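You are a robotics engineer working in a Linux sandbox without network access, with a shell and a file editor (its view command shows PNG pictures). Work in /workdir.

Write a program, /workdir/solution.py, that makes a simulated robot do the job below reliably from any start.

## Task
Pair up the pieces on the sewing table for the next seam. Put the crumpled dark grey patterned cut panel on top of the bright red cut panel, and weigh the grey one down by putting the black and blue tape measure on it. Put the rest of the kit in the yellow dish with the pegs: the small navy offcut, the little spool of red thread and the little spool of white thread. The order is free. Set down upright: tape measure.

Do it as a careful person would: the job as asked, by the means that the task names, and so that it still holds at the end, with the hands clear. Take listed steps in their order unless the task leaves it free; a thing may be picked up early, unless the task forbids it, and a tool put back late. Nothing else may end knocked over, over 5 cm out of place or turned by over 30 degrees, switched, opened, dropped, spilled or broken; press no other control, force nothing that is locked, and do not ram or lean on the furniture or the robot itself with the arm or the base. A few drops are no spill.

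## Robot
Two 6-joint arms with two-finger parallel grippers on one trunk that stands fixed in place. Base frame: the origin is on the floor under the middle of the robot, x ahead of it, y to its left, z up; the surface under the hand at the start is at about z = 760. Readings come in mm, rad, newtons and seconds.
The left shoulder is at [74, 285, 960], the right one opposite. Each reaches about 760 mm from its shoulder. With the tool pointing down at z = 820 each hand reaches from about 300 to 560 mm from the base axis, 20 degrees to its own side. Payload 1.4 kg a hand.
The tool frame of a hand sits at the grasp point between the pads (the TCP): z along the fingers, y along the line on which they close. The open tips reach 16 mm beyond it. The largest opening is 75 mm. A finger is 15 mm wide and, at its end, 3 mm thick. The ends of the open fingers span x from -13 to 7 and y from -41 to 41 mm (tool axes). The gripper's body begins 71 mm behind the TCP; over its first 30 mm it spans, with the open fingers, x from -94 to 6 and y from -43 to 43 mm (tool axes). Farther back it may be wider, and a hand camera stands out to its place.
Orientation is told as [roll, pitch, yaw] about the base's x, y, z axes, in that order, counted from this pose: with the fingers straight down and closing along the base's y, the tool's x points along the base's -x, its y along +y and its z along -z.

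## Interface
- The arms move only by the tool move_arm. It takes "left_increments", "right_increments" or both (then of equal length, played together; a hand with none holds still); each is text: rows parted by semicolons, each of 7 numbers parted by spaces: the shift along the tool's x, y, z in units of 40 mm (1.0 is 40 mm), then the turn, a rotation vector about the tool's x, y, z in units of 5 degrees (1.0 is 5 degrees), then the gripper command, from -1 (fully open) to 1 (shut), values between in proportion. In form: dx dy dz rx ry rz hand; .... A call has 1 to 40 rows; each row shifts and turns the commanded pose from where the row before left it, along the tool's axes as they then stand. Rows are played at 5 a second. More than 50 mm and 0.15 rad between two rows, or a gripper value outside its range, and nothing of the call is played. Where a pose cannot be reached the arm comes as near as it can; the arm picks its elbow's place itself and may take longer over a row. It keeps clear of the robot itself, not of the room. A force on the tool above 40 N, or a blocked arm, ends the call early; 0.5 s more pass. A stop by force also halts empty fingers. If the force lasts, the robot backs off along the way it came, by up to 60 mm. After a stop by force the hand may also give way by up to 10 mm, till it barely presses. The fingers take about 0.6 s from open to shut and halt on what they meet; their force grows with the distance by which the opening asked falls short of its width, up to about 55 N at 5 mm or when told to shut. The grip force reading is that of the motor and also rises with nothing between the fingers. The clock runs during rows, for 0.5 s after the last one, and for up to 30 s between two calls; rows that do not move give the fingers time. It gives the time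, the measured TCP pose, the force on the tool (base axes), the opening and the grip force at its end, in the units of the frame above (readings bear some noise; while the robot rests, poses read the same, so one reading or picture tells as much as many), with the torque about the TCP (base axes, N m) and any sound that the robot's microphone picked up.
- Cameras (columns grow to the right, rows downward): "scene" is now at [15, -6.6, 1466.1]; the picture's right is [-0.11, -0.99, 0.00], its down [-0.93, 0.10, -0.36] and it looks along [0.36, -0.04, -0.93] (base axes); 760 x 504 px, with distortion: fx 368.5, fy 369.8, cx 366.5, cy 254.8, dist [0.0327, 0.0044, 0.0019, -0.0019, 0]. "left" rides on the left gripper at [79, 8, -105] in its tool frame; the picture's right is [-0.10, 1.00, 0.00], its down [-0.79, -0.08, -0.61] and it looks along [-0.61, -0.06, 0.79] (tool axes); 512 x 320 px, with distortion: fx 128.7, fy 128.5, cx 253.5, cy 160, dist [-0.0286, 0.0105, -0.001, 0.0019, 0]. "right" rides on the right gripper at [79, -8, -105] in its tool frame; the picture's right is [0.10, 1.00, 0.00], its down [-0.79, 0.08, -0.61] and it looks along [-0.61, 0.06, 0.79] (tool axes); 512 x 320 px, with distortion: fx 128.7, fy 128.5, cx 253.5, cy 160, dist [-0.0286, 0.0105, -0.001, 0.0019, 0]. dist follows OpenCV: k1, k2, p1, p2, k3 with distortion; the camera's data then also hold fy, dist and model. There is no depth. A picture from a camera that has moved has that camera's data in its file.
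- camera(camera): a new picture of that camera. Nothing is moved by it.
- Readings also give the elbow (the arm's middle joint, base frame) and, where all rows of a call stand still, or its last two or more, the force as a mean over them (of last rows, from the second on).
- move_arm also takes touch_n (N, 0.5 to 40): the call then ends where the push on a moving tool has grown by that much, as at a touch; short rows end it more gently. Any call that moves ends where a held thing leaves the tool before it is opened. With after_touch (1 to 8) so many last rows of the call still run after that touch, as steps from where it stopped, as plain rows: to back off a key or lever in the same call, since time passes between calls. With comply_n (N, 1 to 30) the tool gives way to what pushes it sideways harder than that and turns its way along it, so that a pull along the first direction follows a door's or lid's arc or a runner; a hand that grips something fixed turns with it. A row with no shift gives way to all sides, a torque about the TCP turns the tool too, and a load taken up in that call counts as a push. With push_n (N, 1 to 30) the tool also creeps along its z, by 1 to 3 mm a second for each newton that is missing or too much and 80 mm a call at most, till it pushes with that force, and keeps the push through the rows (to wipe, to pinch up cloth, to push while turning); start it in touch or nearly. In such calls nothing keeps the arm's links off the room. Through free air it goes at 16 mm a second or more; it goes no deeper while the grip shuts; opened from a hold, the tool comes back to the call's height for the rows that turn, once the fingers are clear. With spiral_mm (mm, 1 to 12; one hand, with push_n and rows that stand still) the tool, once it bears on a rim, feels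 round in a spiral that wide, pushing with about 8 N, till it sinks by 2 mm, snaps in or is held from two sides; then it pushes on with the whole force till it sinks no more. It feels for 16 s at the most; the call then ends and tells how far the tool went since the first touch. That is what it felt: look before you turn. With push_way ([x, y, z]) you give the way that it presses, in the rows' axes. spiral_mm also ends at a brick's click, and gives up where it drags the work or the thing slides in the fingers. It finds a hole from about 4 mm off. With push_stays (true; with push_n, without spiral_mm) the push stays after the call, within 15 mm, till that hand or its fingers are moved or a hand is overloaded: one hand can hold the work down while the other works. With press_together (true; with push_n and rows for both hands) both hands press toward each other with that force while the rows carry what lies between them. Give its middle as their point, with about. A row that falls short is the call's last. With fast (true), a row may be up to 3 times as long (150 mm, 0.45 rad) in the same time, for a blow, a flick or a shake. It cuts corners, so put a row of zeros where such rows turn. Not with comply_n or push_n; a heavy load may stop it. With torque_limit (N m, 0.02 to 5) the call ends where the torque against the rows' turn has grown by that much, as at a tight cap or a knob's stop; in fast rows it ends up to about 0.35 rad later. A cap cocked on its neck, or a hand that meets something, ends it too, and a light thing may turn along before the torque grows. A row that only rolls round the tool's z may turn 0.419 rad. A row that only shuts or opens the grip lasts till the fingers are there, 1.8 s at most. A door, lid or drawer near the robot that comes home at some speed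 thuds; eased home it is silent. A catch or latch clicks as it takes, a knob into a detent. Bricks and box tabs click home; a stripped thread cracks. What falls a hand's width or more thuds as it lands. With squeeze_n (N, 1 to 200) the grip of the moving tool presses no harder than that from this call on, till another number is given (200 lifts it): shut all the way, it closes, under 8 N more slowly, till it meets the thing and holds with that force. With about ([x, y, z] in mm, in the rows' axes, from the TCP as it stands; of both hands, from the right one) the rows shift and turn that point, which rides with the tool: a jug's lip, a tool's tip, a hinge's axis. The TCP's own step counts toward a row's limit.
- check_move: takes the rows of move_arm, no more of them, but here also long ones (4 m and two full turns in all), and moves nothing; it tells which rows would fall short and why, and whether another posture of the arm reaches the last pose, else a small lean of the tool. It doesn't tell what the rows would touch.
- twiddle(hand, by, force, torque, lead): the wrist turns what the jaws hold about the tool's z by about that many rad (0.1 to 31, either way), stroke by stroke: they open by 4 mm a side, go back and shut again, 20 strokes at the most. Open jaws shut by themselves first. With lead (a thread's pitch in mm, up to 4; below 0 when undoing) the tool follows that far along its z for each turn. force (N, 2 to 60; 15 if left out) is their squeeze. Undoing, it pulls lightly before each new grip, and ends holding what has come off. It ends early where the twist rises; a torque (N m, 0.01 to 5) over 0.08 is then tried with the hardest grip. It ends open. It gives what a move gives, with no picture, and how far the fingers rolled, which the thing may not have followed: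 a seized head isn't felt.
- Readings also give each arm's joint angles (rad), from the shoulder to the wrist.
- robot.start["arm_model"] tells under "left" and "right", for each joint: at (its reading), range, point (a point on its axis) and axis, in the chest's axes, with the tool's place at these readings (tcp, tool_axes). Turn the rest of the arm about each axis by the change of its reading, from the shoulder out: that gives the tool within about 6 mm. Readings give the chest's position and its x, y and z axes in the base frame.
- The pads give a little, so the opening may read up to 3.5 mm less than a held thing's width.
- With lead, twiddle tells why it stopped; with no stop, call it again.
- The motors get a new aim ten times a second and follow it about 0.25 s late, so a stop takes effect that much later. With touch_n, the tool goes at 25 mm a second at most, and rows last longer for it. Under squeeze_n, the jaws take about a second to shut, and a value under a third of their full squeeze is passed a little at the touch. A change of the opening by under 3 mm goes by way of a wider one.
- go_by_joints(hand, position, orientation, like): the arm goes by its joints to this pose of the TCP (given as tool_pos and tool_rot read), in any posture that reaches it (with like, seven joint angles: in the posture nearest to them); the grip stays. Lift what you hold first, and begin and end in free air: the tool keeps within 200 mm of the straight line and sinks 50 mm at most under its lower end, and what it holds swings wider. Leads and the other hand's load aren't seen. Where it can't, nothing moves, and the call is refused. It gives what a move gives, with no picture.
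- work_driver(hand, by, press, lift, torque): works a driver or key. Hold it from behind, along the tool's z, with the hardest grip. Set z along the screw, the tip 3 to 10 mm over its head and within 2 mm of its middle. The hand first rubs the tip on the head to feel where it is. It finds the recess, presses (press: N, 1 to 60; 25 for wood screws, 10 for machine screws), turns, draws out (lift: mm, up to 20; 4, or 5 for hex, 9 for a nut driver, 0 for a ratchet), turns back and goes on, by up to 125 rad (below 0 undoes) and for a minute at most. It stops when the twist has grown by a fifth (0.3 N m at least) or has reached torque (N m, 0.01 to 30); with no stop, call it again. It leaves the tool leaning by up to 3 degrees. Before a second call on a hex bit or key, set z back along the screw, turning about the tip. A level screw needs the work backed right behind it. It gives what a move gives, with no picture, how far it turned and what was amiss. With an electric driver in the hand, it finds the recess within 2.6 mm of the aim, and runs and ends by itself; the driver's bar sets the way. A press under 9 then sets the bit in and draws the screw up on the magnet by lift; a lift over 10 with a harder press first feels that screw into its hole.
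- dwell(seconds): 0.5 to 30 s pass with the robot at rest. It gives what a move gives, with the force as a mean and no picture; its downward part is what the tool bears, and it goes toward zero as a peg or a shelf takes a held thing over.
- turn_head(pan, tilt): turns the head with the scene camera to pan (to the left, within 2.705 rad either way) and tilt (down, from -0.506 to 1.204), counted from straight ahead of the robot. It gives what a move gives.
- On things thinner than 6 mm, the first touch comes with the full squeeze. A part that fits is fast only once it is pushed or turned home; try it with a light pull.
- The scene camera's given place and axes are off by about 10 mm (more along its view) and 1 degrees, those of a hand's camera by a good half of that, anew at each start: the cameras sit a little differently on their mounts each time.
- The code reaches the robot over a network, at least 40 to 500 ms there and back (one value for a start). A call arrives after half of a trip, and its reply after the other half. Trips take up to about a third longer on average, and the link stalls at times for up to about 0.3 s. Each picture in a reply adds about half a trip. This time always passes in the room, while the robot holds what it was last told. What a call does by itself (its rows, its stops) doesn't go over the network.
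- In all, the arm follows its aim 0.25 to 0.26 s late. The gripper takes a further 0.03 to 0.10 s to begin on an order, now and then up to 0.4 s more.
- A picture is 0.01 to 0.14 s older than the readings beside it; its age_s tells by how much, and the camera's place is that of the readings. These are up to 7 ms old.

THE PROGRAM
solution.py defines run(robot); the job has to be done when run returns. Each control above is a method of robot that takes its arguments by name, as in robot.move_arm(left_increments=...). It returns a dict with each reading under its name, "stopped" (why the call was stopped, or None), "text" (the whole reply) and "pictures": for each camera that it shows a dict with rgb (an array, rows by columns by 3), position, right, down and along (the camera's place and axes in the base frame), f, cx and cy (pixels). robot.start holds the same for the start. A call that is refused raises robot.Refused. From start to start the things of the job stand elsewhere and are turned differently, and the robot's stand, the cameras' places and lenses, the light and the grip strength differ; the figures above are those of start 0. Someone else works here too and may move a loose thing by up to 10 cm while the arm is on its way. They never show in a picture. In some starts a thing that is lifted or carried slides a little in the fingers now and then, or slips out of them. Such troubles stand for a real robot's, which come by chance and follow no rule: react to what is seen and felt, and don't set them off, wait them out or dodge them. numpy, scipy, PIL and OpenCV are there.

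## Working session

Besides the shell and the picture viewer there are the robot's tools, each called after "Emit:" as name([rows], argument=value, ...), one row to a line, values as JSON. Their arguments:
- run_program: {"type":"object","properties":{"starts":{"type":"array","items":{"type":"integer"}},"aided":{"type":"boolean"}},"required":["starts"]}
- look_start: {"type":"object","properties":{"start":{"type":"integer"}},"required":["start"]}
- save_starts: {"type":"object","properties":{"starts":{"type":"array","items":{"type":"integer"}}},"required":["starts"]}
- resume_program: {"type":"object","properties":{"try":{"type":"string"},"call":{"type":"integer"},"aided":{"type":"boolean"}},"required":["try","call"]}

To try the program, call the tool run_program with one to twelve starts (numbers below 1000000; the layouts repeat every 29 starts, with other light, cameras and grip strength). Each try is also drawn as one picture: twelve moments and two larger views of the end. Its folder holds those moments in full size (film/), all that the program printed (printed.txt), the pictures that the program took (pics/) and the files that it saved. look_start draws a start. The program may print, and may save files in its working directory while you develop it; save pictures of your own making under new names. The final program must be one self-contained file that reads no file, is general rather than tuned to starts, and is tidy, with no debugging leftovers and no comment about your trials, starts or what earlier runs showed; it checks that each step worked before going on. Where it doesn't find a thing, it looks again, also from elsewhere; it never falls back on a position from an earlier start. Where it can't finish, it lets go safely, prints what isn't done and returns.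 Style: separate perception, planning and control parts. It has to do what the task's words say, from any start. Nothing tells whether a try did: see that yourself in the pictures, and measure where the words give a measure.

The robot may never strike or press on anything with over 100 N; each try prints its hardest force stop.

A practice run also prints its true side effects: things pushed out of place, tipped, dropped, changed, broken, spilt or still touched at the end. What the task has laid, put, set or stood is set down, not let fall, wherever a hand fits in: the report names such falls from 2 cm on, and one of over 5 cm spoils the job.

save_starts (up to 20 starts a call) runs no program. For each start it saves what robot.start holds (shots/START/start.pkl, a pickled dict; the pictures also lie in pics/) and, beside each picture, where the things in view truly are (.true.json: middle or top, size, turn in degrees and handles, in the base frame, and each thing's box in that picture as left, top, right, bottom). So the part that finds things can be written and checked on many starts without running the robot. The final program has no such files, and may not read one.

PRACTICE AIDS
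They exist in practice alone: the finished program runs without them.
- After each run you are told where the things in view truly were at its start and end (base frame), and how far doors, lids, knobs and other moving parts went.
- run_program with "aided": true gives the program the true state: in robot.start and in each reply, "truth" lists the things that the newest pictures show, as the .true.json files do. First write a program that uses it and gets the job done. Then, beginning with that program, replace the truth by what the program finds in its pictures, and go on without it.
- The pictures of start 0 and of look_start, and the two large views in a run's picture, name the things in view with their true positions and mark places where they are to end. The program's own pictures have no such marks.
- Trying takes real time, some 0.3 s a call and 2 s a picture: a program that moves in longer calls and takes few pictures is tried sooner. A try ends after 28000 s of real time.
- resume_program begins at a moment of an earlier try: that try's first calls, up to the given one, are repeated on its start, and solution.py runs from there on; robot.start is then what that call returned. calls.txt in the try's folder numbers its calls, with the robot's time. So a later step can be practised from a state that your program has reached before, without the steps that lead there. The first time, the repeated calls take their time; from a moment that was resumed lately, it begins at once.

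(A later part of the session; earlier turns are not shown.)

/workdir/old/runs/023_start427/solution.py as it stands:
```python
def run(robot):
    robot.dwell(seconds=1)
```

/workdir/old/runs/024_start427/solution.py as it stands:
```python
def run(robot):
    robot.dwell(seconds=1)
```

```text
truly, at the start (base frame, mm): grey cut panel middle [582.0, 181.0, 769.0], its own corners [[505.0, 232.0, 760.0], [500.0, 130.0, 760.0], [653.0, 134.0, 760.0], [665.0, 215.0, 761.0]], 59% lying open; red cut panel middle [332.0, 80.0, 770.0], its own corners [[247.0, 133.0, 760.0], [263.0, -43.0, 760.0], [423.0, 29.0, 761.0], [416.0, 162.0, 760.0]], 55% lying open; tape measure middle [385.0, -205.0, 793.0], turned 63.0 degrees; navy offcut middle [290.0, -143.0, 762.0], its own corners [[252.0, -114.0, 760.0], [258.0, -173.0, 762.0], [327.0, -173.0, 760.0], [321.0, -115.0, 767.0]], 100% lying open; peg dish middle [335.0, -337.0, 772.0], turned -90.0 degrees; thread spool middle [458.0, -324.0, 781.0], turned -64.0 degrees; thread spool middle [483.0, -436.0, 781.0], turned 105.0 degrees; clothes peg middle [309.0, -337.0, 769.0], turned -90.0 degrees; clothes peg middle [335.0, -337.0, 769.0], turned -90.0 degrees; clothes peg middle [361.0, -337.0, 769.0], turned -90.0 degrees; left needle tension knob middle [608.0, -403.0, 1031.0], turned to 90.0 degrees (shut 0.0, open 180.0); middle needle tension knob middle [608.0, -425.0, 979.0], turned to 90.0 degrees (shut 0.0, open 180.0); phone middle [605.0, -224.0, 818.0], turned 90.0 degrees; right needle tension knob middle [614.0, -445.0, 936.0], turned to 90.0 degrees (shut 0.0, open 180.0); folded steel cover middle [593.0, -328.0, 764.0], turned -90.0 degrees; spreader tension knob middle [613.0, -458.0, 889.0], turned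 to 90.0 degrees (shut 0.0, open 180.0)
truly, at the end (base frame, mm): grey cut panel middle [327.0, 82.0, 773.0], its own corners [[300.0, 139.0, 780.0], [271.0, 95.0, 763.0], [355.0, 42.0, 774.0], [378.0, 36.0, 777.0]], 32% lying open; red cut panel middle [331.0, 83.0, 768.0], its own corners [[247.0, 133.0, 760.0], [263.0, -37.0, 760.0], [429.0, 27.0, 760.0], [416.0, 162.0, 760.0]], 55% lying open; tape measure middle [322.0, 78.0, 797.0], turned 58.0 degrees; navy offcut middle [328.0, -353.0, 772.0], its own corners [[358.0, -318.0, 766.0], [302.0, -319.0, 776.0], [298.0, -385.0, 764.0], [354.0, -387.0, 765.0]], 97% lying open; peg dish middle [335.0, -337.0, 772.0], turned -90.0 degrees; thread spool middle [322.0, -313.0, 796.0], turned -86.0 degrees; thread spool middle [333.0, -346.0, 784.0], turned 70.0 degrees; clothes peg middle [310.0, -337.0, 769.0], turned -88.0 degrees; motor switch middle [205.0, -682.0, 670.0], turned to -0.0 degrees (shut 0.0, open 44.0); lamp switch middle [205.0, -738.0, 680.0], turned to 44.0 degrees (shut 0.0, open 44.0); clothes peg middle [368.0, -334.0, 769.0], turned -90.0 degrees
truly, parts that move: left needle tension knob turns from 0 (shut) to 180 (open) degrees: 90 at the start, 90 to 90 on the way, 90 at the end; middle needle tension knob turns from 0 (shut) to 180 (open) degrees: 90 at the start, 90 to 90 on the way, 90 at the end; right needle tension knob turns from 0 (shut) to 180 (open) degrees: 90 at the start, 90 to 90 on the way, 90 at the end; spreader tension knob turns from 0 (shut) to 180 (open) degrees: 90 at the start, 90 to 90 on the way, 90 at the end; looper cover door turns from 0 (shut) to 80 (open) degrees: -0 at the start, -0 to -0 on the way, -0 at the end; oil filler lid turns from 0 (shut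) to 110 (open) degrees: -0 at the start, -0 to -0 on the way, -0 at the end; needle bar slides from 0 (shut) to 18 (open) mm: 0 at the start, 0 to 0 on the way, 0 at the end; motor switch turns from 0 (shut) to 44 (open) degrees: -0 at the start, -0 to -0 on the way, -0 at the end

start 821677: the program ran to its end; ended at 256 s after 122 calls; force stops 0; side effects: none; picture: runs/039_start821677/film.png
truly, at the start (base frame, mm): grey cut panel middle [632.0, 181.0, 769.0], its own corners [[555.0, 232.0, 760.0], [550.0, 130.0, 760.0], [703.0, 134.0, 760.0], [715.0, 215.0, 761.0]], 59% lying open; red cut panel middle [382.0, 80.0, 770.0], its own corners [[297.0, 133.0, 760.0], [313.0, -43.0, 760.0], [473.0, 29.0, 761.0], [466.0, 162.0, 760.0]], 55% lying open; tape measure middle [493.0, -183.0, 793.0], turned 33.0 degrees; navy offcut middle [340.0, -143.0, 762.0], its own corners [[302.0, -114.0, 760.0], [308.0, -173.0, 762.0], [377.0, -173.0, 760.0], [371.0, -115.0, 767.0]], 100% lying open; peg dish middle [385.0, -310.0, 772.0], turned -90.0 degrees; thread spool middle [535.0, -384.0, 781.0], turned -30.0 degrees; thread spool middle [458.0, -429.0, 781.0], turned 48.0 degrees; clothes peg middle [359.0, -310.0, 769.0], turned -90.0 degrees; clothes peg middle [385.0, -310.0, 769.0], turned -90.0 degrees; clothes peg middle [411.0, -310.0, 769.0], turned -90.0 degrees; left needle tension knob middle [658.0, -403.0, 1031.0], turned to 90.0 degrees (shut 0.0, open 180.0); middle needle tension knob middle [658.0, -425.0, 979.0], turned to 90.0 degrees (shut 0.0, open 180.0); right needle tension knob middle [664.0, -445.0, 936.0], turned to 90.0 degrees (shut 0.0, open 180.0); phone middle [655.0, -224.0, 818.0], turned 90.0 degrees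; spreader tension knob middle [663.0, -458.0, 889.0], turned to 90.0 degrees (shut 0.0, open 180.0)
truly, at the end (base frame, mm): grey cut panel middle [376.0, 93.0, 772.0], its own corners [[321.0, 132.0, 780.0], [333.0, 82.0, 761.0], [410.0, 62.0, 767.0], [449.0, 78.0, 781.0]], 29% lying open; red cut panel middle [382.0, 82.0, 767.0], its own corners [[297.0, 132.0, 760.0], [313.0, -42.0, 760.0], [477.0, 28.0, 760.0], [467.0, 162.0, 760.0]], 56% lying open; tape measure middle [381.0, 79.0, 798.0], turned 40.0 degrees; navy offcut middle [373.0, -315.0, 774.0], its own corners [[338.0, -284.0, 770.0], [340.0, -344.0, 776.0], [408.0, -346.0, 775.0], [407.0, -287.0, 776.0]], 100% lying open; peg dish middle [385.0, -310.0, 772.0], turned -90.0 degrees; thread spool middle [369.0, -295.0, 796.0], turned -20.0 degrees; thread spool middle [393.0, -335.0, 796.0], turned 42.0 degrees; motor switch middle [255.0, -682.0, 670.0], turned to -0.0 degrees (shut 0.0, open 44.0); clothes peg middle [354.0, -309.0, 769.0], turned -95.0 degrees; lamp switch middle [255.0, -738.0, 680.0], turned to 44.0 degrees (shut 0.0, open 44.0); clothes peg middle [385.0, -310.0, 769.0], turned -90.0 degrees; clothes peg middle [411.0, -310.0, 769.0], turned -90.0 degrees
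truly, parts that move: left needle tension knob turns from 0 (shut) to 180 (open) degrees: 90 at the start, 90 to 90 on the way, 90 at the end; middle needle tension knob turns from 0 (shut) to 180 (open) degrees: 90 at the start, 90 to 90 on the way, 90 at the end; right needle tension knob turns from 0 (shut) to 180 (open) degrees: 90 at the start, 90 to 90 on the way, 90 at the end; spreader tension knob turns from 0 (shut) to 180 (open) degrees: 90 at the start, 90 to 90 on the way, 90 at the end; motor switch turns from 0 (shut) to 44 (open) degrees: -0 at the start, -0 to -0 on the way, -0 at the end; lamp switch turns from 0 (shut) to 44 (open) degrees: 44 at the start, 44 to 44 on the way, 44 at the end; looper cover door turns from 0 (shut) to 80 (open) degrees: -0 at the start, -0 to -0 on the way, -0 at the end; needle bar slides from 0 (shut) to 18 (open) mm: 0 at the start, 0 to 0 on the way, 0 at the end

start 930922: the program ran to its end; ended at 232 s after 120 calls; force stops 0; side effects: none; picture: runs/039_start930922/film.png
truly, at the start (base frame, mm): grey cut panel middle [582.0, 181.0, 769.0], its own corners [[505.0, 232.0, 760.0], [500.0, 130.0, 760.0], [653.0, 134.0, 760.0], [665.0, 215.0, 761.0]], 59% lying open; red cut panel middle [332.0, 80.0, 770.0], its own corners [[247.0, 133.0, 760.0], [263.0, -43.0, 760.0], [423.0, 29.0, 761.0], [416.0, 162.0, 760.0]], 55% lying open; tape measure middle [498.0, -148.0, 793.0], turned 131.0 degrees; navy offcut middle [290.0, -143.0, 762.0], its own corners [[252.0, -114.0, 760.0], [258.0, -173.0, 762.0], [327.0, -173.0, 760.0], [321.0, -115.0, 767.0]], 100% lying open; peg dish middle [297.0, -280.0, 772.0], turned -90.0 degrees; thread spool middle [496.0, -296.0, 781.0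], turned 126.0 degrees; thread spool middle [423.0, -289.0, 781.0], turned -69.0 degrees; clothes peg middle [271.0, -280.0, 769.0], turned -90.0 degrees; clothes peg middle [297.0, -280.0, 769.0], turned -90.0 degrees; clothes peg middle [323.0, -280.0, 769.0], turned -90.0 degrees; phone middle [605.0, -224.0, 818.0], turned 90.0 degrees; left needle tension knob middle [608.0, -403.0, 1031.0], turned to 90.0 degrees (shut 0.0, open 180.0); middle needle tension knob middle [608.0, -425.0, 979.0], turned to 90.0 degrees (shut 0.0, open 180.0); phone connector middle [553.0, 251.0, 763.0], turned -90.0 degrees; oil filler lid middle [686.0, -285.0, 1058.0], turned to -0.0 degrees (shut 0.0, open 110.0); pair of shorts middle [640.0, 36.0, 773.0], its own corners (two of the hem, then the upper outer ends) [[463.0, 150.0, 762.0], [476.0, -105.0, 763.0], [810.0, -28.0, 792.0], [812.0, 124.0, 778.0]], the middle of its top edge [807.0, 46.0, 768.0], 67% lying open
truly, at the end (base frame, mm): grey cut panel middle [324.0, 90.0, 772.0], its own corners [[291.0, 155.0, 769.0], [275.0, 127.0, 776.0], [354.0, 41.0, 761.0], [383.0, 65.0, 762.0]], 35% lying open; red cut panel middle [331.0, 79.0, 766.0], its own corners [[246.0, 132.0, 760.0], [247.0, -33.0, 761.0], [425.0, -20.0, 760.0], [417.0, 162.0, 760.0]], 61% lying open; tape measure middle [340.0, 73.0, 797.0], turned 122.0 degrees; navy offcut middle [296.0, -289.0, 775.0], its own corners [[327.0, -253.0, 774.0], [270.0, -255.0, 779.0], [265.0, -325.0, 777.0], [324.0, -323.0, 775.0]], 100% lying open; peg dish middle [297.0, -280.0, 772.0], turned -90.0 degrees; thread spool middle [289.0, -270.0, 796.0], turned -164.0 degrees; thread spool middle [306.0, -306.0, 796.0], turned -104.0 degrees; motor switch middle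 [205.0, -682.0, 670.0], turned to -0.0 degrees (shut 0.0, open 44.0); clothes peg middle [270.0, -280.0, 769.0], turned -90.0 degrees; lamp switch middle [205.0, -738.0, 680.0], turned to 44.0 degrees (shut 0.0, open 44.0); clothes peg middle [297.0, -280.0, 769.0], turned -90.0 degrees; clothes peg middle [323.0, -280.0, 769.0], turned -90.0 degrees
truly, parts that move: left needle tension knob turns from 0 (shut) to 180 (open) degrees: 90 at the start, 90 to 90 on the way, 90 at the end; middle needle tension knob turns from 0 (shut) to 180 (open) degrees: 90 at the start, 90 to 90 on the way, 90 at the end; oil filler lid turns from 0 (shut) to 110 (open) degrees: -0 at the start, -0 to -0 on the way, -0 at the end; right needle tension knob turns from 0 (shut) to 180 (open) degrees: 90 at the start, 90 to 90 on the way, 90 at the end; foot pressure knob turns from 0 (shut) to 180 (open) degrees: 90 at the start, 90 to 90 on the way, 90 at the end; motor switch turns from 0 (shut) to 44 (open) degrees: -0 at the start, -0 to -0 on the way, -0 at the end; lamp switch turns from 0 (shut) to 44 (open) degrees: 44 at the start, 44 to 44 on the way, 44 at the end; needle bar slides from 0 (shut) to 18 (open) mm: 0 at the start, 0 to 0 on the way, 0 at the end
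```

```bash
cd /workdir && OMP_NUM_THREADS=1 python -m dev.ends '039_*'; for d in runs/03[89]_*; do [ -s $d/printed.txt ] && echo "$d: $(cat $d/printed.txt)"; done; cmp solution.py runs/039_start930922/solution.py && cmp solution.py runs/037_start2002/solution.py && echo same; grep -n -E '^(import|from) ' solution.py; grep -n -E 'sleep|dwell|open\(|np\.load|imread|truth' solution.py; grep -n -E '^# ' solution.py | head -30; sed -n 1,16p solution.py
```

```text
same
8:import itertools
9:from dataclasses import dataclass, replace
11:import cv2
12:import numpy as np
13:from scipy import ndimage
14:from scipy.spatial import ConvexHull
15:from scipy.spatial.transform import Rotation
17:# ======================================================================================
18:# Shared geometry
19:# ======================================================================================
178:# ======================================================================================
179:# Perception
180:# ======================================================================================
310:# The ends of the straight edges of an open finger that its hand's camera sees, in tool axes.
362:# ---- Cloth: patches of one colour, seen from straight above ----
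439:# ---- Rigid things: a model of their looks, tried at many places ----
508:# Points on a spool, in the axes that spool_sides gives.
702:# ---- The whole table ----
766:# ======================================================================================
767:# Planning
768:# ======================================================================================
993:# ---- Ways to take hold of each kind of thing: poses, and a cost for each ----
1065:# ---- Ways to set each kind of thing down ----
1293:# ======================================================================================
1294:# Control
1295:# ======================================================================================
1444:# ======================================================================================
1445:# The job
1446:# ======================================================================================
"""Pair up two cut panels under a tape measure and tidy the rest of the kit into the peg dish.

Parts: shared geometry, perception, planning, control and the job itself.
Lengths are in mm and angles in degrees, in the robot's base frame, unless said otherwise.
A pose of a hand is an array [x, y, z, yaw, lean, roll]: yaw is the way the hand faces (from its
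camera to its fingers), lean tips the fingers that way and roll tips them to the side.
"""
import itertools
from dataclasses import dataclass, replace

import cv2
import numpy as np
from scipy import ndimage
from scipy.spatial import ConvexHull
from scipy.spatial.transform import Rotation
```

View /workdir/view/a.png

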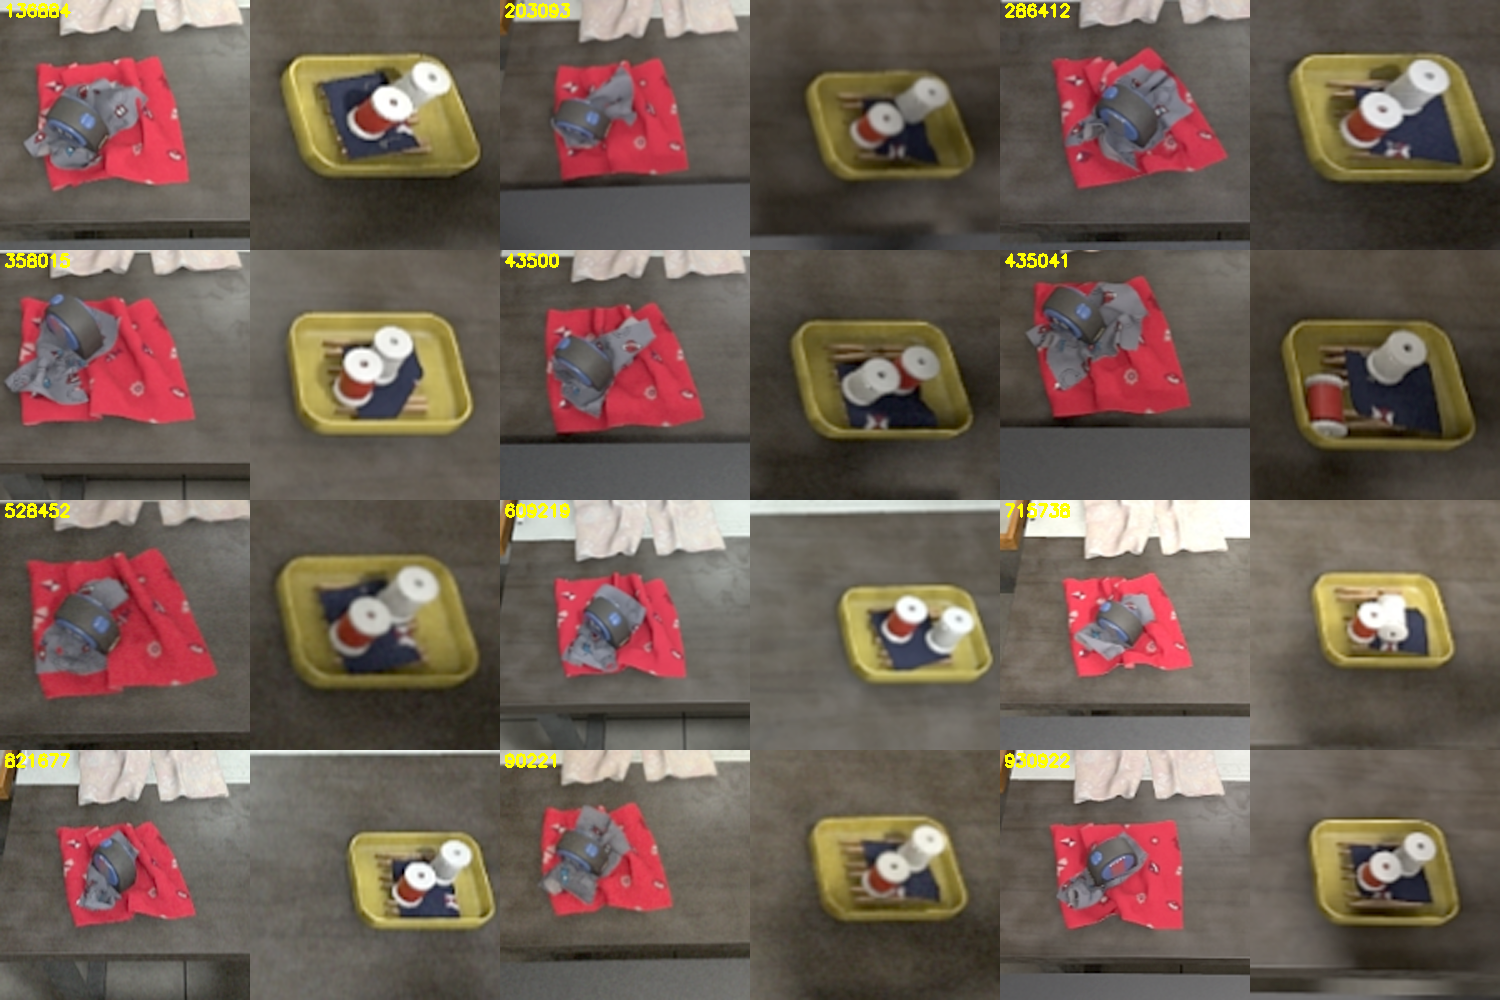

